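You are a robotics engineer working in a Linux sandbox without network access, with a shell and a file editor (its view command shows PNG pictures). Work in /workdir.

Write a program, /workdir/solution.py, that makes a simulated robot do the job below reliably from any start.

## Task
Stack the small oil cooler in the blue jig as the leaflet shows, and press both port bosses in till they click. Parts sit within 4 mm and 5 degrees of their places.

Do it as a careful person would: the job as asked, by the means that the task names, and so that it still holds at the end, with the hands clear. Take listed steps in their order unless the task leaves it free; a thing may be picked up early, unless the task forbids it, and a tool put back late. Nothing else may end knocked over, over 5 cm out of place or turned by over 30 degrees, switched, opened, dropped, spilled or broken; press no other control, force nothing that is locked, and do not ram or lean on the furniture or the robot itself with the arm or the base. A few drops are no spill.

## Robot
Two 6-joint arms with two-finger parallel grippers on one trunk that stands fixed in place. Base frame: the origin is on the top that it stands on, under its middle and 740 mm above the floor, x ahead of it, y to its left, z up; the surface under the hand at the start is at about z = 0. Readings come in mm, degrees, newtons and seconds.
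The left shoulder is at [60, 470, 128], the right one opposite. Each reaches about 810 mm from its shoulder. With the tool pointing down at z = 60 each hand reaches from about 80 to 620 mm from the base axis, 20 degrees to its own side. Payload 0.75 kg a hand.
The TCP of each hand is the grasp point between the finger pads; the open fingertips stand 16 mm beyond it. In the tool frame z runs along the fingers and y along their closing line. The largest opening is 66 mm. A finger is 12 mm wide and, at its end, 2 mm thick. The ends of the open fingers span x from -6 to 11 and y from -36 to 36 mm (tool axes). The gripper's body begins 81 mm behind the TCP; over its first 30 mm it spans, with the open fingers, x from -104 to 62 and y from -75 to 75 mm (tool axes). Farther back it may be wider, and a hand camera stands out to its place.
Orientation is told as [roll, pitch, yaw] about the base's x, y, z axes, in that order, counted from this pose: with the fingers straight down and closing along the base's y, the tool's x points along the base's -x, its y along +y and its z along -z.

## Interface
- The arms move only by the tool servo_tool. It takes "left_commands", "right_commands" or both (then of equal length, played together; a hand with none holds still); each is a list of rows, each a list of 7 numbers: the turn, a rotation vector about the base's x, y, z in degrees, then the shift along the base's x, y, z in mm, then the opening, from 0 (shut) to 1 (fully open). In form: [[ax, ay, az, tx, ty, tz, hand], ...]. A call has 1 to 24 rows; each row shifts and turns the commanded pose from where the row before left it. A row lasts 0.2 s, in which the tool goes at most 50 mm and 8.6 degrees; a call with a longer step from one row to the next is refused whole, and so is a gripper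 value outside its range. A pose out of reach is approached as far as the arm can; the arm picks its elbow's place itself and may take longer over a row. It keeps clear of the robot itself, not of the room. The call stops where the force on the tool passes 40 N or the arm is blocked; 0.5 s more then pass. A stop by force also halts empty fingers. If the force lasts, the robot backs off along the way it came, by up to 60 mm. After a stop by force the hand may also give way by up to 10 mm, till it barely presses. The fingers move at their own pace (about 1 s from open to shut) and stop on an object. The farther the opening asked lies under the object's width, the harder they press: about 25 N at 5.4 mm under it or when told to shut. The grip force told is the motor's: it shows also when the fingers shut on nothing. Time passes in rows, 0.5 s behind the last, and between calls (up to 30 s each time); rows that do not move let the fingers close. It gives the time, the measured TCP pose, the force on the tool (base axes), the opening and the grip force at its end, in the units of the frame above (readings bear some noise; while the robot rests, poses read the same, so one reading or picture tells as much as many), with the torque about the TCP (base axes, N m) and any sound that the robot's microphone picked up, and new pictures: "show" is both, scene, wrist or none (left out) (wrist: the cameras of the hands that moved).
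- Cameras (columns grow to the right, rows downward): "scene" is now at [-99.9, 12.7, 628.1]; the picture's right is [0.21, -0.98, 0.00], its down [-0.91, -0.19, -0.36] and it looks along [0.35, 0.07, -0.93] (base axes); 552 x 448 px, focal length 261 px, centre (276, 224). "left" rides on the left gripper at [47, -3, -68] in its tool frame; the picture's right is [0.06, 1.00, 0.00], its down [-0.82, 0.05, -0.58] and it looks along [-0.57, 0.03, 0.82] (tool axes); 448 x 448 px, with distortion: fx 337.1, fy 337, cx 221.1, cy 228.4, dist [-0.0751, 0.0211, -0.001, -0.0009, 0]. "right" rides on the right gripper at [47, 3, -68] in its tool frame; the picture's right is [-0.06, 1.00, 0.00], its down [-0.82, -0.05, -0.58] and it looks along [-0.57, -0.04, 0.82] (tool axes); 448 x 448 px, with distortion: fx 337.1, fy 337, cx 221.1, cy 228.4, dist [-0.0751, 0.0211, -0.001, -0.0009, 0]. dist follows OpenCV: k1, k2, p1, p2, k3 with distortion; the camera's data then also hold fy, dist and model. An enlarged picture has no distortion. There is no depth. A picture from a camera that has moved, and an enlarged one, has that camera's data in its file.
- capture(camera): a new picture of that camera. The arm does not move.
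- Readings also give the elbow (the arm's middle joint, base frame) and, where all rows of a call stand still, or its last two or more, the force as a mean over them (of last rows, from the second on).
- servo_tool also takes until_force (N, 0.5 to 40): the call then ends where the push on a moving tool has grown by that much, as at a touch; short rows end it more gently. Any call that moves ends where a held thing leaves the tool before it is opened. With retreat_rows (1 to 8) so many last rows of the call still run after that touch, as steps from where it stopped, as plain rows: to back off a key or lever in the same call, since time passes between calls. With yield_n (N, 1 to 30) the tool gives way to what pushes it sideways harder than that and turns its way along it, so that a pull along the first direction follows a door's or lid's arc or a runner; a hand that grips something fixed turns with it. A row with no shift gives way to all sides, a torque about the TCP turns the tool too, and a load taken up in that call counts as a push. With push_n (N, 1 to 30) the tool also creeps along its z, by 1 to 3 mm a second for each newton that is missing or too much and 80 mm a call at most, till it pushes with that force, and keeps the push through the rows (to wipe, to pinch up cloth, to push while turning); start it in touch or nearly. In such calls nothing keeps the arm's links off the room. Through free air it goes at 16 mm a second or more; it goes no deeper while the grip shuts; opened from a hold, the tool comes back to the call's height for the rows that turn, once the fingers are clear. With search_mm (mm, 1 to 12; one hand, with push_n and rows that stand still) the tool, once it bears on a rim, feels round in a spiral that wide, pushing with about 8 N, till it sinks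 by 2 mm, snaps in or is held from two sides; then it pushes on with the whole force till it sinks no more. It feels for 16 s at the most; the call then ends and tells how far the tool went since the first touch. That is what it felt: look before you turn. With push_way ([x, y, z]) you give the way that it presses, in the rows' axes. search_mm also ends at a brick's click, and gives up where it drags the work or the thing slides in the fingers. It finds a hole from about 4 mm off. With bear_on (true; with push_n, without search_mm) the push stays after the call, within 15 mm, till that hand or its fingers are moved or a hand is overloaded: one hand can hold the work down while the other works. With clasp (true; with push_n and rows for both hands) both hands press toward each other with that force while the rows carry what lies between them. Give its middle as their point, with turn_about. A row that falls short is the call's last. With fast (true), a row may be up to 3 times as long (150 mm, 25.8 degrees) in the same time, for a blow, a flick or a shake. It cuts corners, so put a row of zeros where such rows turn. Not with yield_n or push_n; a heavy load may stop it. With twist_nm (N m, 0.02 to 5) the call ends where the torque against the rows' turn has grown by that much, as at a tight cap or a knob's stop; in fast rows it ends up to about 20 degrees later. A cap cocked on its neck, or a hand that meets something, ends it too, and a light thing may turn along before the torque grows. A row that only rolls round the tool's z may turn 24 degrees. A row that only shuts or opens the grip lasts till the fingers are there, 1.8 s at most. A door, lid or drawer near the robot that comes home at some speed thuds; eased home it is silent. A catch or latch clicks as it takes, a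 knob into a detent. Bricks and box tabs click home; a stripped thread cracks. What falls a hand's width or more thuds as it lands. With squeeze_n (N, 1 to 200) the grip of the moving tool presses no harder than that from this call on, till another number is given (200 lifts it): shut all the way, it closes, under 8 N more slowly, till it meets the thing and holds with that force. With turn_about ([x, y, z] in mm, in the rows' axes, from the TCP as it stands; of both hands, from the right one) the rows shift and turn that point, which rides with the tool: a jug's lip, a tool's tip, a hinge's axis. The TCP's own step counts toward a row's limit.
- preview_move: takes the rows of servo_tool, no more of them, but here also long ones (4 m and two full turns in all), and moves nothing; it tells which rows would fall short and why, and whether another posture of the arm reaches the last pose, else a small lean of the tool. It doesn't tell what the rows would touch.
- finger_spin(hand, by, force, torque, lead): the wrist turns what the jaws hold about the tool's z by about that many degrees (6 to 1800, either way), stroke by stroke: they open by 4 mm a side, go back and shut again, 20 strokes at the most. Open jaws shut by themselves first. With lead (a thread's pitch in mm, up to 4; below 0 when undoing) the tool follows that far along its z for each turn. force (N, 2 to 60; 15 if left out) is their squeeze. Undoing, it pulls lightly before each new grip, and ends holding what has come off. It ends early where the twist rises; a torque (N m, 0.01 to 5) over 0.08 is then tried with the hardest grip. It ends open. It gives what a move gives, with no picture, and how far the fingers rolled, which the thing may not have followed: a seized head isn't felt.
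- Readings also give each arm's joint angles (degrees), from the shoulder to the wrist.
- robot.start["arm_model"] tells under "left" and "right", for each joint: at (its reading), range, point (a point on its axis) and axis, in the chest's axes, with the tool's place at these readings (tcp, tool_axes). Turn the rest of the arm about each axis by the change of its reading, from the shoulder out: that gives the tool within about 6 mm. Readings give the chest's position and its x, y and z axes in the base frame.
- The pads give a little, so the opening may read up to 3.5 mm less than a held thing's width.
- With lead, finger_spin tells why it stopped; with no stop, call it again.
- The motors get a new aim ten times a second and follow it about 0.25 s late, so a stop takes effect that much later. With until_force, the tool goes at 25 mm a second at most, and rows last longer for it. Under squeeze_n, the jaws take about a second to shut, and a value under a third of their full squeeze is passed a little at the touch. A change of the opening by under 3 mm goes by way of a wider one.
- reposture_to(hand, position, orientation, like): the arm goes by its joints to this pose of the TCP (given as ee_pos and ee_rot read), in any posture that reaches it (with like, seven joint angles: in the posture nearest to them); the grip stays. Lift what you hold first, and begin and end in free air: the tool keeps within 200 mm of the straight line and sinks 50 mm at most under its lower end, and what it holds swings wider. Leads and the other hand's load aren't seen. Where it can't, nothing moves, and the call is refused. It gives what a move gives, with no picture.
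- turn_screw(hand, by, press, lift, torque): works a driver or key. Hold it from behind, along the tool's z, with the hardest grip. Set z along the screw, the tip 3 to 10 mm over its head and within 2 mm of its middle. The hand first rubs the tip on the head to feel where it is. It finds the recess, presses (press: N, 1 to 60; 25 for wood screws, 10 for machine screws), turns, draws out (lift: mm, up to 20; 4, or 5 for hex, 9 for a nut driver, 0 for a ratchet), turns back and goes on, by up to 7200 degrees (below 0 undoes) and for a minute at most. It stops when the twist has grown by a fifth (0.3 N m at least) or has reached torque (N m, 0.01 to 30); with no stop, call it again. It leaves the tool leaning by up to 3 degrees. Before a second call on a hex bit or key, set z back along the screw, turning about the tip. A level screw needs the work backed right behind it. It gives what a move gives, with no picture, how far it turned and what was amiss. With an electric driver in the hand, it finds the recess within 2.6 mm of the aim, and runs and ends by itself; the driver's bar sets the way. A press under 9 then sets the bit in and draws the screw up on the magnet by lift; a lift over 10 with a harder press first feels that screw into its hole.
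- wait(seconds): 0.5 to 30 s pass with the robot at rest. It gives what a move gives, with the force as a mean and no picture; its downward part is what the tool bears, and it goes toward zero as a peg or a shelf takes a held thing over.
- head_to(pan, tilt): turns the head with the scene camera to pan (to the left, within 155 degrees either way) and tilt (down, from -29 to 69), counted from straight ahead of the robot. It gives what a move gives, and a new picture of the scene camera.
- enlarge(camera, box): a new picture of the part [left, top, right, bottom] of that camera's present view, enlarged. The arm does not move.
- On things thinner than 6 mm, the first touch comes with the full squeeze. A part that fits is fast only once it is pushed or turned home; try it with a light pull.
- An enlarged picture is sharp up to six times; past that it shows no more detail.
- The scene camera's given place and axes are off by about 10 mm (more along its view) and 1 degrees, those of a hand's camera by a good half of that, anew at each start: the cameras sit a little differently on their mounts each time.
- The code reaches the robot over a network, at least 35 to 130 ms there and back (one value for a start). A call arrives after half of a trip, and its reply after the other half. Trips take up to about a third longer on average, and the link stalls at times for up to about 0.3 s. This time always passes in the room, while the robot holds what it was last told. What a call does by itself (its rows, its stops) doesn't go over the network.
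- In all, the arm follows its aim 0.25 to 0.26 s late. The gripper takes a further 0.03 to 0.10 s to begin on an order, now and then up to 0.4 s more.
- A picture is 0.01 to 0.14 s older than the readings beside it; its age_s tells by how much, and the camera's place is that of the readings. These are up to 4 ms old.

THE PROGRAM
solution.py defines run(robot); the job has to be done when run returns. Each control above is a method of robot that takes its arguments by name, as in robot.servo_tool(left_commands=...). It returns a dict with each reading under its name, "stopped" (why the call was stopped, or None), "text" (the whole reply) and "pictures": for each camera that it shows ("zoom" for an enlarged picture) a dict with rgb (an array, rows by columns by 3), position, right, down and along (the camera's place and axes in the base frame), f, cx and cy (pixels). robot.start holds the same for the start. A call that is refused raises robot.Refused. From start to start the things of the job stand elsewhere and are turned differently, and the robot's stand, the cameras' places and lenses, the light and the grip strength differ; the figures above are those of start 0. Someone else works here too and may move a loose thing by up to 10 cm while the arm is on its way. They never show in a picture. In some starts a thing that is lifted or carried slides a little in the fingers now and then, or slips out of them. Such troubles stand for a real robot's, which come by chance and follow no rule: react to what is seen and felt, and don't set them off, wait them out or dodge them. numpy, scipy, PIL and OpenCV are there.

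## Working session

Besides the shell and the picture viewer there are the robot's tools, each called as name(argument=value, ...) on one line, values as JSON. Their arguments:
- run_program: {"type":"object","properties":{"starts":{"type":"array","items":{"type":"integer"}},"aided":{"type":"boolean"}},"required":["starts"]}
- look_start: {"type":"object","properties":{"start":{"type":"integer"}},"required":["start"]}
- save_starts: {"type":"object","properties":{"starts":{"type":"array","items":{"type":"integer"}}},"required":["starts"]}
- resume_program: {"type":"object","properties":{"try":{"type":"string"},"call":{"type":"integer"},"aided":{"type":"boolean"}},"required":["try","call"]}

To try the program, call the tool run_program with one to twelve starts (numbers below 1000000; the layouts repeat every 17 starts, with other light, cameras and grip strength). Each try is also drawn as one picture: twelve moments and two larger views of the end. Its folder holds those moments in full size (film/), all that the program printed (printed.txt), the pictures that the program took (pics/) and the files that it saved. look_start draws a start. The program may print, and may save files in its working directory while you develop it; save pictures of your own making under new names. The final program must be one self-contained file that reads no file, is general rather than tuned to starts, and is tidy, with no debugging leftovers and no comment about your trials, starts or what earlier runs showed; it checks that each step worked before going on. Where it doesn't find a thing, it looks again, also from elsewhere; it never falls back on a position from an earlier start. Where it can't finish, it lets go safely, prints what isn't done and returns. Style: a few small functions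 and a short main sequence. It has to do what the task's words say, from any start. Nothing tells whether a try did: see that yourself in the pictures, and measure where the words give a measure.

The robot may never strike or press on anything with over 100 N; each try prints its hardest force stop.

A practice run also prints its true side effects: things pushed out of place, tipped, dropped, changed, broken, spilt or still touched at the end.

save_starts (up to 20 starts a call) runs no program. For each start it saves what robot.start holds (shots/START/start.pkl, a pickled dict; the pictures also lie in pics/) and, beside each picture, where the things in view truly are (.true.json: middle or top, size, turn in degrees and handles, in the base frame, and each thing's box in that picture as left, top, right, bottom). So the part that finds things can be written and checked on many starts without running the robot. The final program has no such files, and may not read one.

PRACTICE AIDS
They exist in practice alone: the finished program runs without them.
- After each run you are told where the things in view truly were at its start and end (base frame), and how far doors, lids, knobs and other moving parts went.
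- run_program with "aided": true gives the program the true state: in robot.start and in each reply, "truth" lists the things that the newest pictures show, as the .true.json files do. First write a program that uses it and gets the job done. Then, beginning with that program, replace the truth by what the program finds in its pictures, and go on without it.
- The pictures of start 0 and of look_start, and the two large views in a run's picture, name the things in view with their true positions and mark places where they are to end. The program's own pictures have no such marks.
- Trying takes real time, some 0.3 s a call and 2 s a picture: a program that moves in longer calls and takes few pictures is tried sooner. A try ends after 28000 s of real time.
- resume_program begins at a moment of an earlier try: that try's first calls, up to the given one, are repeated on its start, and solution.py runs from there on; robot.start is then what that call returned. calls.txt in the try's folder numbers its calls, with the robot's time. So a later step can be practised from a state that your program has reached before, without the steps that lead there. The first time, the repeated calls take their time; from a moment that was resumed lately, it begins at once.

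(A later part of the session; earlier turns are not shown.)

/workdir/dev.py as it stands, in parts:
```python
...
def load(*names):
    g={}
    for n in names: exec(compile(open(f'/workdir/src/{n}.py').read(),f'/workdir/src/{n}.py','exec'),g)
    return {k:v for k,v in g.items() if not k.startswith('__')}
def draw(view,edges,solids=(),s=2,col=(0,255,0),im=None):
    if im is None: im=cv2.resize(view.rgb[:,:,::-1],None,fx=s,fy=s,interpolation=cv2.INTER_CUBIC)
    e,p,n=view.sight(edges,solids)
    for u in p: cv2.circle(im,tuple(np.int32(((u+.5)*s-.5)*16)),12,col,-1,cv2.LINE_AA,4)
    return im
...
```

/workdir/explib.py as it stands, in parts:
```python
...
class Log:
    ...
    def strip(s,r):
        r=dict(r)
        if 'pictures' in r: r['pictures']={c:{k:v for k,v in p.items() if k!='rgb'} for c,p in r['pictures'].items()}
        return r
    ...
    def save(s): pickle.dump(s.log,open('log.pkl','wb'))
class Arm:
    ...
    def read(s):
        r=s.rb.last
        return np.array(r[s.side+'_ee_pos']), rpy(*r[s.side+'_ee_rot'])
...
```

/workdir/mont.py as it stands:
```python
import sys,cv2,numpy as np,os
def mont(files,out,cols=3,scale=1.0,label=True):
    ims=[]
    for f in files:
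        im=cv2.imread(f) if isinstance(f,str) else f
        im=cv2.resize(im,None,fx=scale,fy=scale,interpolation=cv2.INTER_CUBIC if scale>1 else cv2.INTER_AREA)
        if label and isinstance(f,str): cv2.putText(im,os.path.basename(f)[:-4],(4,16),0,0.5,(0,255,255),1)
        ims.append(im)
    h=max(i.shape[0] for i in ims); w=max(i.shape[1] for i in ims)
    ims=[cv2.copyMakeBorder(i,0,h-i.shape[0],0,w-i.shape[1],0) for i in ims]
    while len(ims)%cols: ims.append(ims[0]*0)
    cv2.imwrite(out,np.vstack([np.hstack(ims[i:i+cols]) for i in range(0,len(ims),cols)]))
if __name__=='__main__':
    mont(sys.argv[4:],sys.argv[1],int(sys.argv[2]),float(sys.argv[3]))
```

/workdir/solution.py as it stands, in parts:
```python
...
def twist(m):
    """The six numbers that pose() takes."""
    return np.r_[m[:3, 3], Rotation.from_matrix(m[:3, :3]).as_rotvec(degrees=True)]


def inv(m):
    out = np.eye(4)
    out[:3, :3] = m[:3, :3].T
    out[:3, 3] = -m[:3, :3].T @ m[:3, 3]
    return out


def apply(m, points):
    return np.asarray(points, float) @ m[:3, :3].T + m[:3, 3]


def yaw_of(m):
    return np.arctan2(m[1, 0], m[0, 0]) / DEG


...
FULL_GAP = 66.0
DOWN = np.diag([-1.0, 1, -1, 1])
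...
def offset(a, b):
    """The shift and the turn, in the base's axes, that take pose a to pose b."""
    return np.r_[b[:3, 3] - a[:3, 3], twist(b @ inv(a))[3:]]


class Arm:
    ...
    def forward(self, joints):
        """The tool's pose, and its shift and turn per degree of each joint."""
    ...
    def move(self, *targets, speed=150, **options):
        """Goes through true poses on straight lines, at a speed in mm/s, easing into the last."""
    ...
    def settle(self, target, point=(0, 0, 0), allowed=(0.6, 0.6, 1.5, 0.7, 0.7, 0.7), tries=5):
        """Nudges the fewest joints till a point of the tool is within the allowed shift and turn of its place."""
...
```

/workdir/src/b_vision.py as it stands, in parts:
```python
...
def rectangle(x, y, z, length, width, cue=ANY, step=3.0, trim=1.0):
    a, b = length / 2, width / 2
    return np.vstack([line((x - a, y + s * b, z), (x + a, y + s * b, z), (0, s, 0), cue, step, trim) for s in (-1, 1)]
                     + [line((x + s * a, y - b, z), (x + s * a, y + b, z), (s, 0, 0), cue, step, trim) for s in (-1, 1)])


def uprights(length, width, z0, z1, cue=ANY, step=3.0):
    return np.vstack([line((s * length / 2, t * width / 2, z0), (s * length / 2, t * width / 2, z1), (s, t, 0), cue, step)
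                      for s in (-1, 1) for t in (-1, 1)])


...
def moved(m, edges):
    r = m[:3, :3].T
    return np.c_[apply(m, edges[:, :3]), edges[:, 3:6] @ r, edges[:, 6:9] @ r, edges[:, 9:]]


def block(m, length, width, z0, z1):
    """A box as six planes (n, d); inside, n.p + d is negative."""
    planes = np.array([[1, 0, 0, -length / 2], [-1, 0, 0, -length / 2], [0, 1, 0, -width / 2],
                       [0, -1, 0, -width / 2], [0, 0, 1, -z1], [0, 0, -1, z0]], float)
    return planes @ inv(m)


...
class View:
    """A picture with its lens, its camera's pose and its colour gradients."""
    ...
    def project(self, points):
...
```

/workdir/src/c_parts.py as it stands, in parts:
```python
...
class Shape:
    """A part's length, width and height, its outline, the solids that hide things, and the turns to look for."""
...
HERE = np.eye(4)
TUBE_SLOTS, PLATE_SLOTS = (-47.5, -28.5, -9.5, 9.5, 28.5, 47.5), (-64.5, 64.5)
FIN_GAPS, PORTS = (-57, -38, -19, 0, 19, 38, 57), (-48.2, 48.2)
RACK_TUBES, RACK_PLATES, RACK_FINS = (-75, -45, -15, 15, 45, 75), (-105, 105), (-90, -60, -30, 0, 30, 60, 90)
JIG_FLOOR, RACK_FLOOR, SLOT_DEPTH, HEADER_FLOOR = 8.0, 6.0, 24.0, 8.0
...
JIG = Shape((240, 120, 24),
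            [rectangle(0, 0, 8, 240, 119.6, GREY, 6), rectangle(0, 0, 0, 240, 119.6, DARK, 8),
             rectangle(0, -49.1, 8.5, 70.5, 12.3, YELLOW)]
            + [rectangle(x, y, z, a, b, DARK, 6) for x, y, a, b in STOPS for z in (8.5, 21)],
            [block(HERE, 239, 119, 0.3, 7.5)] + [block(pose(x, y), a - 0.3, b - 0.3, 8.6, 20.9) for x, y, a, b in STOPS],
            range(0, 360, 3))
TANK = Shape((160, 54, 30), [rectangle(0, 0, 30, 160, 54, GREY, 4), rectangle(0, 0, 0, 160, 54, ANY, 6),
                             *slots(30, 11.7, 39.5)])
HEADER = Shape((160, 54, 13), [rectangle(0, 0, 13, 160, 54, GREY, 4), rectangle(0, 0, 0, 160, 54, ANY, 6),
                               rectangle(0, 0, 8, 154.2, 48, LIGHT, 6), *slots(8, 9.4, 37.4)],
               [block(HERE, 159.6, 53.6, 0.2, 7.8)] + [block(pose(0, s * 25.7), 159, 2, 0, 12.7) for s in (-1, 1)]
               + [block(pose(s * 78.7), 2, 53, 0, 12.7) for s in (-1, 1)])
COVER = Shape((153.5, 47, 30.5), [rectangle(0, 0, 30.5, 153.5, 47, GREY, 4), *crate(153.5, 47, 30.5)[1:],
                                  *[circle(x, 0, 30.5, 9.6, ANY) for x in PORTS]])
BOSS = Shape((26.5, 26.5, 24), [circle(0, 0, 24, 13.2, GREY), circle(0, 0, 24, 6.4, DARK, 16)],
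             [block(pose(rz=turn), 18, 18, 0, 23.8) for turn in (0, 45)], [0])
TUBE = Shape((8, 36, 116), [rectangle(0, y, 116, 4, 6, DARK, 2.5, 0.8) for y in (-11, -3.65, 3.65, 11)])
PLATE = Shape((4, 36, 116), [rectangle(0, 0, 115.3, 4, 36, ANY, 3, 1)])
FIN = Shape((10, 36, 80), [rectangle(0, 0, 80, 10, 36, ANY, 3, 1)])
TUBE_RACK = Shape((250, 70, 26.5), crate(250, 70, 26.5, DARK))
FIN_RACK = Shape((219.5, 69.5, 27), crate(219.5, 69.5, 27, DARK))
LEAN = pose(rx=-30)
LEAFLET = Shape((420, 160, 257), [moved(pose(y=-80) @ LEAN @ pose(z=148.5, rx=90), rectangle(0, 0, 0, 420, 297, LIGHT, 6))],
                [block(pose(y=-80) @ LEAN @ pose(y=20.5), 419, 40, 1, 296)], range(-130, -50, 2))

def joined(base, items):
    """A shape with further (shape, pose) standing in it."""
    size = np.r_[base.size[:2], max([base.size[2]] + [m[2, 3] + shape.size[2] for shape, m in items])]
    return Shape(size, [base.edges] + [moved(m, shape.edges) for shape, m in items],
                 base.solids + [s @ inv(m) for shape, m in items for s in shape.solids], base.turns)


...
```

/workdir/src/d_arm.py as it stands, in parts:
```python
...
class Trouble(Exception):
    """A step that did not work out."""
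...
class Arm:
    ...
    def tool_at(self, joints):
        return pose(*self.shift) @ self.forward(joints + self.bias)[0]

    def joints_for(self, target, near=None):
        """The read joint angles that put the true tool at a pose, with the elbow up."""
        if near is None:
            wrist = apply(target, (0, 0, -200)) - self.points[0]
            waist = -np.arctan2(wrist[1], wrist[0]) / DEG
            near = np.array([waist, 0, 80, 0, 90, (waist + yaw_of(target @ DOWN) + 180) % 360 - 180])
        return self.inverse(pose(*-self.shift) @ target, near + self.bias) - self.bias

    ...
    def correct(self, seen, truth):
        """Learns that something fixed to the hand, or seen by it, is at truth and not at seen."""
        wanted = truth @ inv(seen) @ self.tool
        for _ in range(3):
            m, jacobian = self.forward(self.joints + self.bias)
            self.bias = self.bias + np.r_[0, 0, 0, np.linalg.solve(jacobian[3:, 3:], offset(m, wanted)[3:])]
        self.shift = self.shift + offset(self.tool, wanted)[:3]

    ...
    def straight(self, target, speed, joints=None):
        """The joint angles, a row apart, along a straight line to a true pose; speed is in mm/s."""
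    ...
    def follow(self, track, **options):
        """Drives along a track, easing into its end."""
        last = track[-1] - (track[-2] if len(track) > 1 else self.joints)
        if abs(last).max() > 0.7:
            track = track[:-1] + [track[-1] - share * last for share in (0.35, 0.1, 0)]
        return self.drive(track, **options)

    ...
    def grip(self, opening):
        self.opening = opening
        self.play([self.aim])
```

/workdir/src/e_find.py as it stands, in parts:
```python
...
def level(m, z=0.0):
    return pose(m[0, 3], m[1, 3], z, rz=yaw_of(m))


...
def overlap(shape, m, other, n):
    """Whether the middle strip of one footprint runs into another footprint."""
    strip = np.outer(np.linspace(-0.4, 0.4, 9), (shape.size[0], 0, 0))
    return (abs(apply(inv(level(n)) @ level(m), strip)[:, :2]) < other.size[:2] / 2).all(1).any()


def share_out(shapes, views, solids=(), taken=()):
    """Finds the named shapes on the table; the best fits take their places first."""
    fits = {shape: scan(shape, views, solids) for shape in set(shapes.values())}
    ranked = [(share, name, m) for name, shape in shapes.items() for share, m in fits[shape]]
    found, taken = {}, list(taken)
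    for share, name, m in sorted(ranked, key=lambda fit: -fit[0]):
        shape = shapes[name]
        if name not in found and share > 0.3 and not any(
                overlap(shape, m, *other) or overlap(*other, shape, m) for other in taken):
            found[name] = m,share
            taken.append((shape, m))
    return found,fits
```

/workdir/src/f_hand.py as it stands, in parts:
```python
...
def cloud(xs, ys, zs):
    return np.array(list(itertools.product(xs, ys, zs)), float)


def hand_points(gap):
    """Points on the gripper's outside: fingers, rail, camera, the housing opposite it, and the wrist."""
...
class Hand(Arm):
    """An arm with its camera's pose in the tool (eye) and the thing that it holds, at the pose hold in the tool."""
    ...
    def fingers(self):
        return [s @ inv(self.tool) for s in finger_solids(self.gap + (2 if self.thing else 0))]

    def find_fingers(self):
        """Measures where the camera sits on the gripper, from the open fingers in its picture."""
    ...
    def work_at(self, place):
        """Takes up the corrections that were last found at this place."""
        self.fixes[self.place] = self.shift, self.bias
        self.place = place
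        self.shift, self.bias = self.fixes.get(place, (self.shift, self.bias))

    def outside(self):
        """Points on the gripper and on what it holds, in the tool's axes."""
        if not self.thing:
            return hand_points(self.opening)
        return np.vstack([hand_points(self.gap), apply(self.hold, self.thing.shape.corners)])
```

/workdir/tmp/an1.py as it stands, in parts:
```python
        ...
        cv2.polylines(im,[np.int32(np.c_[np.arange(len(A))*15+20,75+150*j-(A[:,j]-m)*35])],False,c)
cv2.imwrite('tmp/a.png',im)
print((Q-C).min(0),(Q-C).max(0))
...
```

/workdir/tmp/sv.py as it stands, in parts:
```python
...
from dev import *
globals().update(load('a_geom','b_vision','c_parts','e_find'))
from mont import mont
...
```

```bash
cd /workdir; python3 - <<'EOF'
s=open('/workdir/src/c_parts.py').read()
s=s.replace("Shape((420, 160, 257), [moved(pose(y=-80) @ LEAN @ pose(z=148.5, rx=90), rectangle(0, 0, 0, 420, 297, LIGHT, 6))]","Shape((426, 160, 261), [moved(pose(y=-80) @ LEAN @ pose(z=151, rx=90), rectangle(0, 0, 0, 426, 302, LIGHT, 6))]").replace("419, 40, 1, 296)","425, 40, 1, 301)")
open('/workdir/src/c_parts.py','w').write(s)
s=open('/workdir/src/e_find.py').read()
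s=s[:s.index('def share_out')]
open('/workdir/src/e_find.py','w').write(s.rstrip()+'\n')
EOF
cat > src/g_bench.py <<'EOF'


# ---------------------------------------------------------------- the bench as the head camera sees it

ROBOT = ([block(HERE, 60, 60, 0, 900), block(HERE, 105, 105, 0, 30)]
         + [block(pose(60, y), a, a, 0, z) for y in (-470, 470) for a, z in ((190, 25), (140, 160))])


class Thing:
    """A part with its last known pose; one that stands in a rack keeps its pose within that rack."""

    def __init__(self, name, shape, local=None, rack=None):
        self.name, self.shape, self.local, self.rack = name, shape, local, rack

    @property
    def pose(self):
        return self.rack.pose @ self.local if self.rack else self.local

    def lay(self, m):
        self.local, self.rack = m, None

    def box(self):
        if self.shape is LEAFLET:
            return LEAFLET.solids[0] @ inv(self.pose)
        return block(self.pose, *self.shape.size[:2], 0, self.shape.size[2])


class Bench:
    def __init__(self, robot):
        self.robot, self.levelling = robot, HERE
        self.jig, self.leaflet = Thing("jig", JIG), Thing("leaflet", LEAFLET)
        self.tank, self.header, self.cover = Thing("lower tank", TANK), Thing("header plate", HEADER), Thing("upper tank", COVER)
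        self.bosses = [Thing(f"boss {i}", BOSS) for i in (1, 2)]
        self.racks = [Thing("tube rack", TUBE_RACK), Thing("fin rack", FIN_RACK)]
        self.tubes, self.plates, self.fins = (
            [Thing(f"{name} {i + 1}", shape, pose(x, 0, RACK_FLOOR), rack) for i, x in enumerate(places)]
            for name, shape, places, rack in (("tube", TUBE, RACK_TUBES, self.racks[0]),
                                              ("side plate", PLATE, RACK_PLATES, self.racks[0]),
                                              ("fin strip", FIN, RACK_FINS, self.racks[1])))
        self.loose = [self.tank, self.header, self.cover, *self.bosses]
        self.things = [self.jig, self.leaflet, *self.loose, *self.racks, *self.tubes, *self.plates, *self.fins]
        self.whole = None

    def known(self, but=()):
        """The things that stand at a known place, without some and what stands in those."""
        return [t for t in self.things if (t.rack or t).local is not None and t not in but and t.rack not in but]

    def solids(self, *but):
        return [s @ inv(t.pose) for t in self.known(but) for s in t.shape.solids]

    def obstacles(self, *but):
        return ROBOT + [t.box() for t in self.known(but)]

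    def outline(self, thing):
        """The shape of a thing together with what stands in it."""
        items = [(t.shape, t.local) for t in self.things if t.rack is thing]
        return joined(thing.shape, items) if items else thing.shape

    def levelled(self, picture):
        view = View(picture)
        view.camera = self.levelling @ view.camera
        return view

    def zoom(self, points):
        """An enlarged picture that holds the points."""
        pixels, size = self.whole.project(np.array(points, float)), self.whole.size
        half = size / 2 * np.clip((np.ptp(pixels, axis=0) / size).max(), 1 / 6, 1)
        middle = np.clip((pixels.min(0) + pixels.max(0)) / 2, half, size - half)
        box = [int(round(v)) for v in (*(middle - half), *(middle + half))]
        return self.levelled(self.robot.enlarge(camera="scene", box=box)["pictures"]["zoom"])

    def overview(self):
        self.whole = self.levelled(self.robot.head_to(pan=0, tilt=69)["pictures"]["scene"])
        return [self.zoom(cloud((-110, 440), ys, [20])) for ys in ((-20, 490), (-490, 20))] + [self.whole]

    def find(self, things, views):
        """Looks for the things all over the table; the best fits take their places first."""
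        shapes = {thing: self.outline(thing) for thing in things}
        fits = {shape: scan(shape, views, self.solids(*things)) for shape in set(shapes.values())}
        for thing in things:
            thing.local = None
        for share, m, thing in sorted([(*fit, t) for t in things for fit in fits[shapes[t]]], key=lambda fit: -fit[0]):
            if thing.local is None and share > (0.45 if thing in self.racks else 0.7) and not any(
                    overlap(thing.shape, m, t.shape, t.pose) or overlap(t.shape, t.pose, thing.shape, m)
                    for t in self.known([self.leaflet])):
                thing.lay(on_table(m, thing.shape, views[0].camera[:3, 3]))
        return [thing for thing in things if thing.local is None]

    def survey(self):
        """Finds the jig, levels the camera by it, and finds all else; gives what is missing."""
        views = self.overview()
        share, m = max(scan(JIG, views, []), key=lambda fit: fit[0])
        if share < 0.6:
            return [self.jig]
        close = self.zoom(apply(m, JIG.corners * 1.1))
        m = refine(JIG.edges, m, [close], own=JIG.solids, spread=(20, 20, 20, 1, 1, 5), prior=level(m, m[2, 3]))[0]
        change = level(m) @ inv(m)
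        self.levelling = change @ self.levelling
        for view in views:
            view.camera = change @ view.camera
        self.jig.lay(level(m))
        return [thing for group in ([self.leaflet], self.loose, self.racks) for thing in self.find(group, views)]


def on_table(m, shape, eye):
    """Slides a fitted pose along the line of sight down onto the table."""
    z = shape.edges[:, 2].mean()
    point = apply(m, (0, 0, z))
    return pose(*(eye + (point - eye) * (z - eye[2]) / (point[2] - eye[2]))[:2], rz=yaw_of(m))
EOF
cat > src/h_plan.py <<'EOF'


# ---------------------------------------------------------------- choosing grasps and routes

GRIP_HEIGHT = {TANK: 14, HEADER: 4, COVER: 14, BOSS: 13, TUBE: 102, PLATE: 102, FIN: 68}
PITCHES = (0, 10, 20, 30, 40, -10, -20)


def clearance(points, obstacles):
    planes = np.array(obstacles)
    return (planes[..., :3] @ points.T + planes[..., 3:]).max(1).min()


def leeway(hand, joints):
    """Degrees to the nearest joint limit; a stretched elbow and a straight wrist count as limits."""
    return min((joints - hand.limits[0]).min(), (hand.limits[1] - joints).min(), joints[2] - 32, joints[4] - 15)


def posture(hand, tool):
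    """The joint angles for a pose, or None where it is not well in reach."""
    try:
        joints = hand.joints_for(tool)
    except Trouble:
        return None
    return joints if leeway(hand, joints) > 6 else None


def sweep(start, end, step):
    return list(np.linspace(start, end, int(abs((end - start) / (1, 1, 1.3, 1.8, 1.8, 1.8)).max() / step) + 2)[1:])


def route(bench, hand, start, goal):
    """Postures to pass on the way between two others, chosen to keep hand and load clear of everything."""
    side = np.sign(hand.points[0, 1])
    vias = [[]]
    for x, y, z in ((220, 260, 310), (120, 230, 290), (280, 380, 330)):
        via = posture(hand, pose(x, side * y, z) @ DOWN)
        vias.append([np.r_[via[:3], (start + goal)[3] / 2, via[4], (start + goal)[5] / 2]])
    points, obstacles = hand.outside(), bench.obstacles()

    def worth(via):
        stops = [start, *via, goal]
        track = [q for a, b in zip(stops, stops[1:]) for q in sweep(a, b, 2.5)]
        room = [clearance(apply(hand.tool_at(q), points), obstacles) for q in track]
        return min(min(room), 25) - 0.1 * len(track)

    return max(vias, key=worth) + [goal]


def travel(bench, hand, tool):
    """Takes the hand through free air to a pose."""
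    stops = [hand.joints] + route(bench, hand, hand.joints, hand.joints_for(tool))
    track = [q for a, b in zip(stops, stops[1:]) for q in sweep(a, b, 4.0)]
    if not hand.follow([hand.joints + 0.4 * (track[0] - hand.joints)] + track):
        raise Trouble(f"the {hand.side} arm was stopped: {hand.reply['stopped']}")


def robot_allows(hand, postures):
    """Asks the robot whether it would go through these postures without meeting itself."""
    aims = [hand.aim] + [hand.forward(q)[0] for q in postures]
    rows = [hand.row(offset(a, b)) for a, b in zip(aims, aims[1:])]
    return "would fall short" not in hand.robot.preview_move(**{hand.side + "_commands": rows})["text"]


def raised(m, height):
    return pose(z=height) @ m


def carry_height(bench, thing):
    """A height for a part's underside that clears all but the leaflet."""
    return max(t.pose[2, 3] + t.shape.size[2] for t in bench.known([thing, bench.leaflet])) + 14


def stations(bench, hand, thing, place, grasp, height, obstacles):
    """For each turn in which the part looks the same at this place: (cost, turn, posture above, posture there)."""
    found = []
    for turn in range(0, 360, 20 if thing.shape is BOSS else 180):
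        tool = place @ pose(rz=turn) @ grasp
        room = clearance(apply(tool, hand_points(thing.shape.size[1] + 12)[8:]), obstacles)
        low = posture(hand, tool) if room > 4 else None
        high = posture(hand, raised(tool, height - place[2, 3])) if low is not None else None
        if high is not None:
            tight = max(0, 20 - min(leeway(hand, low), leeway(hand, high)))
            found.append((2 * max(0, 20 - room) + tight + abs(low[5]) / 30, turn, high, low))
    return sorted(found, key=lambda station: station[0])[:4]


def choose(bench, hands, thing, seat):
    """Picks the hand, the grasp and the turns by which a part gets from where it is to its seat, or None."""
    height = max(carry_height(bench, thing), seat[2, 3] + 20)
    obstacles = ROBOT + [t.box() for t in bench.known([thing, bench.jig]) if t.shape not in (thing.shape, TUBE, PLATE, FIN)
                         or thing.shape.size[2] < 40]
    ways = []
    for hand, pitch in itertools.product(hands, PITCHES):
        grasp = pose(z=GRIP_HEIGHT[thing.shape], ry=-pitch) @ DOWN @ pose(*-TIP)
        starts = stations(bench, hand, thing, thing.pose, grasp, height, obstacles)
        ends = stations(bench, hand, thing, seat, grasp, height, ROBOT) if starts else []
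        ways += [(abs(pitch) * 0.6 + a[0] + b[0], hand, grasp, a, b) for a in starts for b in ends]
    for _, hand, grasp, (_, turn, *start), (_, end_turn, *end) in sorted(ways, key=lambda way: way[0])[:60]:
        around = [hand.joints_for(pose(x, y, -8) @ hand.tool_at(start[1]), start[1]) for x, y in ((12, 0), (0, 12), (-12, 0), (0, -12))]
        path = sweep(hand.joints, start[0], 30) + around + [start[0]] + route(bench, hand, start[0], end[0]) + [end[1]]
        if robot_allows(hand, path):
            thing.local = thing.local @ pose(rz=turn)
            return hand, grasp, end_turn, height
    return None
EOF
cat > src/i_act.py <<'EOF'


# ---------------------------------------------------------------- looking, picking and placing

def park(bench, hand):
    hand.opening = FULL_GAP
    travel(bench, hand, pose(320, hand.points[0, 1], 260, ry=15) @ DOWN)


def stand_back(bench, hand):
    """Takes the hand out of the head camera's view of the jig."""
    travel(bench, hand, pose(230, 0.62 * hand.points[0, 1], 300, rz=yaw_of(hand.tool @ DOWN)) @ DOWN)


def go_and_see(bench, hand, thing, yaw):
    """Takes the hand to where its camera sees the whole of a thing, and fits the thing's pose."""
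    shape = bench.outline(thing)
    middle = apply(thing.pose, (0, 0, shape.edges[:, 2].mean()))
    distance = 2.3 + shape.size[0] / 400
    for pitch, farther in itertools.product((-10, -25, 0, -40, 15), (0, 0.6)):
        sight = hand.eye[:3, 3] + (distance + farther) * (TIP - hand.eye[:3, 3])
        tool = pose(*middle, rz=yaw) @ pose(ry=-pitch) @ DOWN @ pose(*-sight)
        joints = posture(hand, tool)
        if (joints is not None and clearance(apply(tool, hand.outside()), bench.obstacles()) > 25
                and robot_allows(hand, sweep(hand.joints, joints, 30))):
            travel(bench, hand, tool)
            return locate(shape, thing.pose, [hand.view()], 30, 7, hand.fingers() + bench.solids(thing), (8, 3, 3),
                          lifts=(-12, 0, 12))
    raise Trouble(f"no view of the {thing.name}")


def accept(hand, thing, share, seen):
    """Takes over the pose in which the hand's camera has seen a thing on the table."""
    if share < (0.4 if thing.shape in (TUBE_RACK, FIN_RACK) else 0.55):
        raise Trouble(f"the {thing.name} is not where it was")
    hand.correct(seen, level(seen))
    thing.lay(level(seen))


def learn_jig(bench, hand):
    """Ties the hand's readings to the jig's place."""
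    hand.work_at(bench.jig)
    yaw = yaw_of(bench.jig.pose @ pose(rz=0 if (bench.jig.pose[1, 0] < 0) == (hand.side == "left") else 180))
    share, seen = go_and_see(bench, hand, bench.jig, yaw)
    if share < 0.45:
        raise Trouble(f"the {hand.side} hand does not see the jig")
    hand.correct(seen, bench.jig.pose)


def pick(bench, hand, thing, grasp, height):
    base = thing.rack or thing
    hand.work_at(base)
    hand.opening = FULL_GAP
    accept(hand, base, *go_and_see(bench, hand, base, yaw_of(thing.pose)))
    shape = bench.outline(base)
    travel(bench, hand, raised(thing.pose @ grasp, height - thing.pose[2, 3] if not thing.rack else 50))
    hand.move(raised(thing.pose @ grasp, 22 + thing.shape.size[2] - GRIP_HEIGHT[thing.shape]))
    accept(hand, base, *locate(shape, base.pose, [hand.view()], 10, 3, hand.fingers() + bench.solids(base), (4, 1, 1), 1.0))
    tool = thing.pose @ grasp
    hand.opening = min(FULL_GAP, thing.shape.size[1] + 16)
    hand.move(raised(tool, 6 + thing.shape.size[2] - GRIP_HEIGHT[thing.shape]), 60)
    hand.settle(raised(tool, 6 + thing.shape.size[2] - GRIP_HEIGHT[thing.shape]), TIP, (1.2, 1.2, 3, 1, 1, 1))
    hand.move(tool, 50)
    hand.settle(tool, TIP, (0.9, 0.9, 1.2, 0.7, 0.7, 0.7))
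    before = thing.pose
    hand.grip(0)
    dbg(hand, 'gripped')
    if abs(hand.gap - thing.shape.size[1] + 1) > 4:
        raise Trouble(f"the fingers missed the {thing.name}")
    hand.thing, hand.hold = thing, inv(hand.tool) @ before
    thing.lay(None)
    track = hand.straight(raised(hand.tool, 30), 50)
    hand.follow(track + hand.straight(raised(hand.tool, height - before[2, 3]), 150, track[-1]))
    dbg(hand, 'lifted')


def see_held(bench, hand):
    """Measures how the part sits in the fingers."""
    shape = hand.thing.shape
    seen, share, _ = refine(BODY.get(shape, shape.edges), hand.tool @ hand.hold, [hand.view()], hand.fingers(), shape.solids,
                            (2, 1, 2, 1, 2, 1), blur=2.5)
    if share > 0.4:
        hand.hold = inv(hand.tool) @ seen
    return share


def see_from_head(bench, hand):
    """Corrects the hand's place by where the head camera sees the held part; gives the size of the correction."""
    shape, guess = hand.thing.shape, hand.tool @ hand.hold
    view = bench.zoom(apply(guess, shape.corners + np.sign(shape.corners - (0, 0, 1)) * 15))
    seen, share, _ = refine(BODY.get(shape, shape.edges), guess, [view], hand.fingers() + bench.solids(), shape.solids,
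                            (3, 3, 1, 0.5, 0.7, 0.7), blur=2.5)
    if share > 0.4:
        hand.correct(guess, seen)
    return np.linalg.norm((seen - guess)[:3, 3])


def place(bench, hand, seat, entry, height, drop=0):
    thing = hand.thing
    see_held(bench, hand)
    hand.work_at(bench.jig)
    travel(bench, hand, raised(seat, height - seat[2, 3]) @ inv(hand.hold))
    hover = raised(seat, entry + 6)
    hand.move(raised(hover, 6) @ inv(hand.hold))
    see_held(bench, hand)
    for _ in range(3):
        change = see_from_head(bench, hand)
        hand.settle(hover @ inv(hand.hold), hand.hold[:3, 3])
        dbg(hand, 'hover', hover)
        if change < 1.5:
            break
    hand.move(raised(seat, drop - 1) @ inv(hand.hold), 40, free=False)
    dbg(hand, 'seated', seat)
    hand.grip(min(FULL_GAP, thing.shape.size[1] + 16))
    hand.thing = None
    thing.lay(seat)
    hand.move(raised(hand.tool, 45), 80)
    stand_back(bench, hand)
    view = bench.zoom(apply(seat, thing.shape.corners + np.sign(thing.shape.corners - (0, 0, 1)) * 15))
    share, seen = locate(thing.shape, seat, [view], 4, 2, bench.solids(thing), (1, 0.5, 0.5), 0.7)
    print(thing.name, 'placed', round(share, 2), offset(seat, seen))
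    if thing.shape in (TANK, HEADER, COVER):
        thing.lay(level(seen, seat[2, 3]))


def fit_in(bench, hands, thing, seat, entry, drop=0):
    way = choose(bench, hands, thing, seat)
    if not way:
        raise Trouble(f"no hand can take the {thing.name} to its place")
    hand, grasp, turn, height = way
    print(thing.name, hand.side, twist(grasp @ DOWN)[4].round(), turn, height)
    for other in hands:
        if other is not hand and other.place:
            park(bench, other)
            other.work_at(None)
    if bench.jig not in hand.fixes and hand.place is not bench.jig:
        learn_jig(bench, hand)
    pick(bench, hand, thing, grasp, height)
    place(bench, hand, seat @ pose(rz=turn), entry, height, drop)


def bar(shape, x):
    length, width, height = shape.size
    return np.vstack([uprights(length, width, 1, height - 1), rectangle(0, 0, 0, length - 1, width - 1, ANY, 1.5), shape.edges])


BODY = {shape: bar(shape, 0) for shape in (TUBE, PLATE, FIN)}
EOF
cat > src/x_dbg.py <<'EOF'

# ---- development only
import sys,os,pickle,time,traceback; sys.path.insert(0,'/workdir')
from explib import Log
from dev import draw
np.set_printoptions(precision=2,suppress=True,linewidth=200)
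_log=open('log.txt','w'); _n=[0]; _rb=[None]
def note(*a):
    print(len(_rb[0].log)-1 if _rb[0] else '',*a,file=_log,flush=True)
def dbg(hand,tag,want=None):
    r=hand.reply; s=hand.side
    note(tag,s,'t',r['time'],'gap',hand.gap,'F',r[s+'_wrist_force'],'stop',r['stopped'],'err',None if want is None else offset(want,hand.tool@hand.hold),'shift',hand.shift,hand.bias[3:],[v for k,v in r.items() if 'sound' in k or 'hear' in k])
os.makedirs('fits',exist_ok=True)
_refine,_locate,_scan=refine,locate,scan; _depth=[0]
def _save(kind,edges,guess,m,share,views,solids,own,extra):
    _n[0]+=1; v=views[0]; who=sys._getframe(2).f_code.co_name
    note(f'fit{_n[0]:03d}',who,round(share,2),twist(inv(guess)@m))
    pickle.dump(dict(kind=kind,who=who,edges=edges,guess=guess,m=m,share=share,solids=np.float32(solids),own=own,extra=extra,png=cv2.imencode('.png',v.rgb)[1],camera=v.camera,focal=v.focal,centre=v.centre,dist=v.dist),open(f'fits/{_n[0]:03d}.pkl','wb'))
def refine(edges,guess,views,solids=(),own=(),*a,**k):
    r=_refine(edges,guess,views,solids,own,*a,**k)
    if not _depth[0] and sys._getframe(1).f_code.co_name not in('<listcomp>','find_fingers'): _save('refine',edges,guess,r[0],r[1],views,solids,own,(a,k))
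    return r
def locate(shape,guess,views,span,turn,solids=(),*a,**k):
    _depth[0]+=1; r=_locate(shape,guess,views,span,turn,solids,*a,**k); _depth[0]-=1
    if not _depth[0]: _save('locate',shape.edges,guess,r[1],r[0],views,solids,shape.solids,(span,turn,a,k))
    return r
def scan(*a,**k):
    _depth[0]+=1; r=_scan(*a,**k); _depth[0]-=1; note('scan',a[0].size,np.sort([s for s,m in r])[::-1][:3]); return r
_run=run
def run(robot):
    _rb[0]=rb=Log(robot)
    try: _run(rb)
    except Exception: print(traceback.format_exc()[-700:])
    rb.save()
EOF
cat > src/j_main.py <<'EOF'


def run(robot):
    bench, hands = Bench(robot), [Hand(robot, side) for side in ("left", "right")]
    for hand in hands:
        park(bench, hand)
        print(hand.find_fingers())
    print([t.name for t in bench.survey()])
    fit_in(bench, hands, bench.tank, raised(bench.jig.pose, JIG_FLOOR), 16)
    top = level(bench.tank.pose, JIG_FLOOR)
    order = lambda places: sorted(places, key=lambda x: apply(top, (x, 0, 0))[1])
    for thing, x in zip(bench.tubes[:3], order(TUBE_SLOTS)):
        fit_in(bench, hands, thing, top @ pose(x, 0, 30 - SLOT_DEPTH), SLOT_DEPTH)
    fit_in(bench, hands, bench.plates[0], top @ pose(order(PLATE_SLOTS)[0], 0, 30 - SLOT_DEPTH), SLOT_DEPTH)
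    for thing, x in zip(bench.fins[:2], order(FIN_GAPS)[1::-1]):
        fit_in(bench, hands, thing, top @ pose(x, 0, 30), 92, 26)
EOF
cat > build.py <<'EOF'
import sys,glob
parts=sorted(glob.glob('/workdir/src/[a-w]_*.py'))+[f'/workdir/src/{p}.py' for p in sys.argv[1:]]
open('/workdir/solution.py','w').write(''.join(open(p).read() for p in parts))
EOF
cat > fits.py <<'EOF'
import sys
from dev import *
globals().update(load('a_geom','b_vision'))
from mont import mont
def getfit(run,n):
    d=pickle.load(open(glob.glob(f'runs/{run}*/fits/{n:03d}.pkl')[0] if '/' not in run else f'{run}/fits/{n:03d}.pkl','rb'))
    v=View(dict(rgb=cv2.imdecode(d['png'],1),f=d['focal'][0],fy=d['focal'][1],cx=d['centre'][0]+.5,cy=d['centre'][1]+.5,dist=d['dist']),d['camera']); d['view']=v; d['solids']=list(np.float64(d['solids'])); return d
def show(d,s=1.0,m=None,edges=None,raw=False):
    m=d['m'] if m is None else m; v=d['view']; e=d['edges'] if edges is None else edges
    im=draw(v,moved(m,e)[:0 if raw else None],d['solids']+[x@inv(m) for x in d['own']],s)
    return im
if __name__=='__main__':
    raw='raw' in sys.argv; a=[x for x in sys.argv[1:] if x!='raw']; run='runs/'+a[0]; cols=int(a[1]); s=float(a[2]); ims=[]
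    for n in a[3:]:
        if ':' in n: run,n=n.split(':'); run='runs/'+run
        for k in range(int(n.split('-')[0]),int(n.split('-')[-1])+1):
            d=getfit(run,k); im=show(d,s,raw=raw); cv2.putText(im,f"{k} {d['who']} {d['share']:.2f}",(4,16),0,.5,(0,255,255),1); ims.append(im)
    mont(ims,'tmp/a.png',cols)
EOF
python3 build.py x_dbg
```

```text
(no output)
```

run_program(starts=[1,14])

```text
start 1: the program ran to its end; ended at 43 s after 21 calls; force stops 0; side effects: none; picture: runs/012_start1/film.png
truly, at the start (base frame, mm): lower tank middle [185.0, 330.0, 15.0], turned 83.0 degrees; flat tube middle [315.0, 312.0, 64.0], turned -97.0 degrees; flat tube middle [311.0, 282.0, 64.0], turned -97.0 degrees; flat tube middle [308.0, 252.0, 64.0], turned -97.0 degrees; flat tube middle [304.0, 223.0, 64.0], turned -97.0 degrees; flat tube middle [301.0, 193.0, 64.0], turned -97.0 degrees; flat tube middle [298.0, 163.0, 64.0], turned -97.0 degrees; side plate middle [318.0, 340.0, 64.0], turned -97.0 degrees; side plate middle [294.0, 131.0, 64.0], turned -97.0 degrees; fin strip middle [312.0, -209.0, 46.0], turned -92.0 degrees; fin strip middle [311.0, -239.0, 46.0], turned -92.0 degrees; fin strip middle [310.0, -269.0, 46.0], turned -92.0 degrees; fin strip middle [308.0, -299.0, 46.0], turned -92.0 degrees; fin strip middle [307.0, -329.0, 46.0], turned -92.0 degrees; fin strip middle [306.0, -359.0, 46.0], turned -92.0 degrees; fin strip middle [305.0, -389.0, 46.0], turned -92.0 degrees
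truly, at the end (base frame, mm): lower tank middle [237.0, 385.0, 15.0], turned 81.0 degrees; flat tube middle [315.0, 312.0, 64.0], turned -97.0 degrees; flat tube middle [311.0, 282.0, 64.0], turned -97.0 degrees; flat tube middle [308.0, 252.0, 64.0], turned -97.0 degrees; flat tube middle [304.0, 223.0, 64.0], turned -97.0 degrees; flat tube middle [301.0, 193.0, 64.0], turned -97.0 degrees; flat tube middle [298.0, 163.0, 64.0], turned -97.0 degrees; side plate middle [318.0, 340.0, 64.0], turned -97.0 degrees; side plate middle [294.0, 131.0, 64.0], turned -97.0 degrees; fin strip middle [312.0, -209.0, 46.0], turned -92.0 degrees; fin strip middle [311.0, -239.0, 46.0], turned -92.0 degrees; fin strip middle [310.0, -269.0, 46.0], turned -92.0 degrees; fin strip middle [308.0, -299.0, 46.0], turned -92.0 degrees; fin strip middle [307.0, -329.0, 46.0], turned -92.0 degrees; fin strip middle [306.0, -359.0, 46.0], turned -92.0 degrees; fin strip middle [305.0, -389.0, 46.0], turned -92.0 degrees
True
True
[]
lower tank left 10.0 0 136.0
ch.tank, raised(bench.jig.pose, JIG_FLOOR), 16)
    ~~~~~~^^^^^^^^^^^^^^^^^^^^^^^^^^^^^^^^^^^^^^^^^^^^^^^^^^^^^^^^^^^^^^^^^
  File "solution.py", line 981, in fit_in
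    pick(bench, hand, thing, grasp, height)
    ~~~~^^^^^^^^^^^^^^^^^^^^^^^^^^^^^^^^^^^
  File "solution.py", line 901, in pick
    accept(hand, base, *locate(shape, base.pose, [hand.view()], 10, 3, hand.fingers() + bench.solids(base), (4, 1, 1), 1.0))
    ~~~~~~^^^^^^^^^^^^^^^^^^^^^^^^^^^^^^^^^^^^^^^^^^^^^^^^^^^^^^^^^^^^^^^^^^^^^^^^^^^^^^^^^^^^^^^^^^^^^^^^^^^^^^^^^^^^^^^^^^
  File "solution.py", line 878, in accept
    raise Trouble(f"the {thing.name} is not where it was")
<run_path>.Trouble: the lower tank is not where it was

start 14: the program ran to its end; ended at 234 s after 140 calls; force stops 0; side effects: none; picture: runs/012_start14/film.png
truly, at the start (base frame, mm): lower tank middle [119.0, 310.0, 15.0], turned 74.0 degrees; flat tube middle [306.0, 195.0, 64.0], turned -91.0 degrees; flat tube middle [305.0, 165.0, 64.0], turned -91.0 degrees; flat tube middle [304.0, 135.0, 64.0], turned -91.0 degrees; flat tube middle [304.0, 105.0, 64.0], turned -91.0 degrees; flat tube middle [303.0, 75.0, 64.0], turned -91.0 degrees; flat tube middle [302.0, 45.0, 64.0], turned -91.0 degrees; side plate middle [307.0, 223.0, 64.0], turned -91.0 degrees; side plate middle [301.0, 13.0, 64.0], turned -91.0 degrees; fin strip middle [245.0, -290.0, 46.0], turned -90.0 degrees; fin strip middle [245.0, -320.0, 46.0], turned -90.0 degrees; fin strip middle [245.0, -350.0, 46.0], turned -90.0 degrees; fin strip middle [245.0, -380.0, 46.0], turned -90.0 degrees; fin strip middle [245.0, -410.0, 46.0], turned -90.0 degrees; fin strip middle [245.0, -440.0, 46.0], turned -90.0 degrees; fin strip middle [245.0, -470.0, 46.0], turned -90.0 degrees
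truly, at the end (base frame, mm): lower tank middle [165.0, -74.0, 36.0], turned -85.0 degrees; flat tube middle [306.0, 195.0, 64.0], turned -91.0 degrees; flat tube middle [305.0, 165.0, 64.0], turned -91.0 degrees; flat tube middle [304.0, 135.0, 64.0], turned -91.0 degrees; flat tube middle [88.0, -161.0, 4.0], turned -179.0 degrees; flat tube middle [142.0, -219.0, 27.0], turned 25.0 degrees; flat tube middle [162.0, -234.0, 19.0], turned -102.0 degrees; side plate middle [307.0, 223.0, 64.0], turned -91.0 degrees; side plate middle [301.0, 13.0, 64.0], turned -91.0 degrees; fin strip middle [245.0, -290.0, 46.0], turned -90.0 degrees; fin strip middle [245.0, -320.0, 46.0], turned -90.0 degrees; fin strip middle [245.0, -350.0, 46.0], turned -90.0 degrees; fin strip middle [245.0, -380.0, 46.0], turned -90.0 degrees; fin strip middle [245.0, -410.0, 46.0], turned -90.0 degrees; fin strip middle [245.0, -440.0, 46.0], turned -90.0 degrees; fin strip middle [245.0, -470.0, 46.0], turned -90.0 degrees
True
True
[]
lower tank left -20.0 0 136.0
lower tank placed 0.54 [ 0.13  5.   -0.65  2.11  2.41  3.54]
tube 1 left -40.0 0 136.0
tube 1 placed 0.05 [-1.13  1.42 -0.   -0.    0.01  0.  ]
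tube 2 left -40.0 0 144.0
tube 2 placed 0.06 [-0.11  3.49 -0.01 -0.    0.01  0.  ]
tube 3 left -40.0 0 144.0
tube 3 placed 0.06 [ 1.21 -3.51  0.    0.   -0.01 -0.  ]
side plate 1 right -20.0 0 144.0
y", line 1004, in run
    fit_in(bench, hands, bench.plates[0], top @ pose(order(PLATE_SLOTS)[0], 0, 30 - SLOT_DEPTH), SLOT_DEPTH)
    ~~~~~~^^^^^^^^^^^^^^^^^^^^^^^^^^^^^^^^^^^^^^^^^^^^^^^^^^^^^^^^^^^^^^^^^^^^^^^^^^^^^^^^^^^^^^^^^^^^^^^^^^
  File "solution.py", line 981, in fit_in
    pick(bench, hand, thing, grasp, height)
    ~~~~^^^^^^^^^^^^^^^^^^^^^^^^^^^^^^^^^^^
  File "solution.py", line 897, in pick
    accept(hand, base, *go_and_see(bench, hand, base, yaw_of(thing.pose)))
                        ~~~~~~~~~~^^^^^^^^^^^^^^^^^^^^^^^^^^^^^^^^^^^^^^^
  File "solution.py", line 872, in go_and_see
    raise Trouble(f"no view of the {thing.name}")
<run_path>.Trouble: no view of the tube rack
```

```bash
cd /workdir; head -42 runs/012_start14/log.txt | cut -c1-190; python3 fits.py 012_start14 4 0.9 1-16
```

```text
7 scan [240. 120.  24.] [0.87 0.87 0.87]
8 fit001 survey 0.84 [ 0.13  0.44 -0.37 -0.66 -0.15 -0.06]
8 scan [426. 160. 261.] [0.92 0.65 0.57]
8 scan [160.  54.  30.] [0.87 0.86 0.75]
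8 scan [160.  54.  13.] [0.92 0.81 0.78]
8 scan [153.5  47.   30.5] [0.89 0.72 0.68]
8 scan [26.5 26.5 24. ] [0.94 0.93 0.46]
8 scan [219.5  69.5  86. ] [0.61 0.61 0.53]
8 scan [250.  70. 122.] [0.65 0.49 0.44]
13 fit002 go_and_see 0.8 [-17.26  -6.11  -3.73   0.45   1.63   0.98]
17 fit003 go_and_see 0.89 [ 3.33 -0.61  2.6  -0.22  0.25  0.22]
20 fit004 pick 0.77 [-0.76 -3.17 -0.34 -0.28 -0.18  0.2 ]
24 gripped left t 49.6 gap 53.6 F [-2.1, -2.0, 3.4] stop None err None shift [12.78 -7.51 -0.09] [ 1.17 -1.22 -1.01] []
25 lifted left t 52.8 gap 53.6 F [0.1, -0.5, -3.8] stop None err None shift [12.78 -7.51 -0.09] [ 1.17 -1.22 -1.01] []
26 fit005 see_held 0.05 [ 0.89  0.4  -1.75  0.37  4.04 -0.11]
30 fit006 see_held 0.13 [-1.43 -2.96 -1.06  0.3   1.29  0.49]
31 fit007 see_from_head 0.1 [-0.34 -3.86 -0.06 -0.07 -0.03  0.55]
37 hover left t 71.0 gap 54.1 F [5.6, 19.1, 5.6] stop None err [ 4.42  0.83 -0.37  0.22 -0.16  0.51] shift [10.38 -5.81  1.95] [ 0.8  -1.48 -0.83] []
38 fit008 see_from_head 0.11 [-0.08 -0.29  0.34 -0.01 -0.09  0.1 ]
44 hover left t 79.3 gap 54.7 F [-2.1, 18.5, 5.8] stop None err [-5.7  -1.81  1.06  0.11  0.3  -0.44] shift [10.38 -5.81  1.95] [ 0.8  -1.48 -0.83] []
45 seated left t 81.7 gap 54.4 F [-0.7, 8.0, 14.9] stop None err [-5.29 -5.97  5.62 -1.29  0.25 -0.38] shift [10.38 -5.81  1.95] [ 0.8  -1.48 -0.83] []
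49 fit009 place 0.54 [-5.    0.16 -0.65 -2.4   2.12  3.54]
53 fit010 go_and_see 0.76 [-1.8  -4.78  0.53 -0.79  0.06  0.04]
56 fit011 pick 0.92 [-3.4   0.66 -0.58  0.29  1.01  0.15]
61 gripped left t 108.7 gap 34.7 F [0.4, -0.9, 0.1] stop None err None shift [ 15.1  -11.94   3.2 ] [-0.02 -0.69  0.1 ] []
62 lifted left t 111.9 gap 34.7 F [1.6, -2.1, -0.5] stop None err None shift [ 15.1  -11.94   3.2 ] [-0.02 -0.69  0.1 ] []
63 fit012 see_held 0.77 [ 2.01 -1.54 -0.15 -0.88  1.14  0.03]
67 fit013 see_held 0.77 [ 0.49 -0.23 -0.03 -0.2  -0.18 -0.13]
68 fit014 see_from_head 0.4 [-2.13 -4.39 -0.37  0.06 -0.84  0.51]
74 hover left t 128.9 gap 34.7 F [0.5, -0.7, 0.0] stop None err [-1.   -0.7   0.65 -0.51 -0.09  0.34] shift [ 4.1  -0.18 -0.6 ] [ 0.51 -2.37 -0.23] []
75 fit015 see_from_head 0.47 [-0.1  -0.24  0.07 -0.15 -0.19  0.67]
76 hover left t 130.2 gap 34.7 F [0.4, 0.3, -0.9] stop None err [-0.32  0.04  0.41 -0.58 -0.59  0.25] shift [ 2.77  0.66 -1.01] [ 0.03 -2.62  0.75] []
77 seated left t 132.6 gap 34.7 F [0.3, 0.0, 12.9] stop None err [ -0.73 -10.58  25.84  -3.05  -0.68  -0.61] shift [ 2.77  0.66 -1.01] [ 0.03 -2.62  0.75] []
81 fit016 place 0.05 [-1.49 -1.03 -0.   -0.01  0.    0.  ]
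85 fit017 go_and_see 0.79 [ 6.74 -8.13  1.57 -1.15 -1.2   1.03]
88 fit018 pick 0.91 [-2.13  3.71  1.46  1.32  0.72  0.07]
92 gripped left t 157.2 gap 34.3 F [0.9, -1.0, 0.3] stop None err None shift [17.33 -6.3   1.47] [ 0.11 -1.62  0.76] []
93 lifted left t 160.3 gap 34.3 F [-0.3, 0.2, -3.6] stop None err None shift [17.33 -6.3   1.47] [ 0.11 -1.62  0.76] []
94 fit019 see_held 0.81 [ 2.39 -0.76 -0.8  -0.19  0.99 -0.07]
97 fit020 see_held 0.83 [ 0.44 -0.17  0.03 -0.1  -0.37 -0.06]
98 fit021 see_from_head 0.46 [ 0.13 -0.73  0.17 -0.   -0.14  1.89]
103 hover left t 173.1 gap 34.3 F [1.3, -2.4, 1.4] stop None err [ 0.12 -0.   -0.79 -0.26 -0.26  0.24] shift [-2.7   0.79 -1.21] [-1.85 -3.07  3.68] []
```

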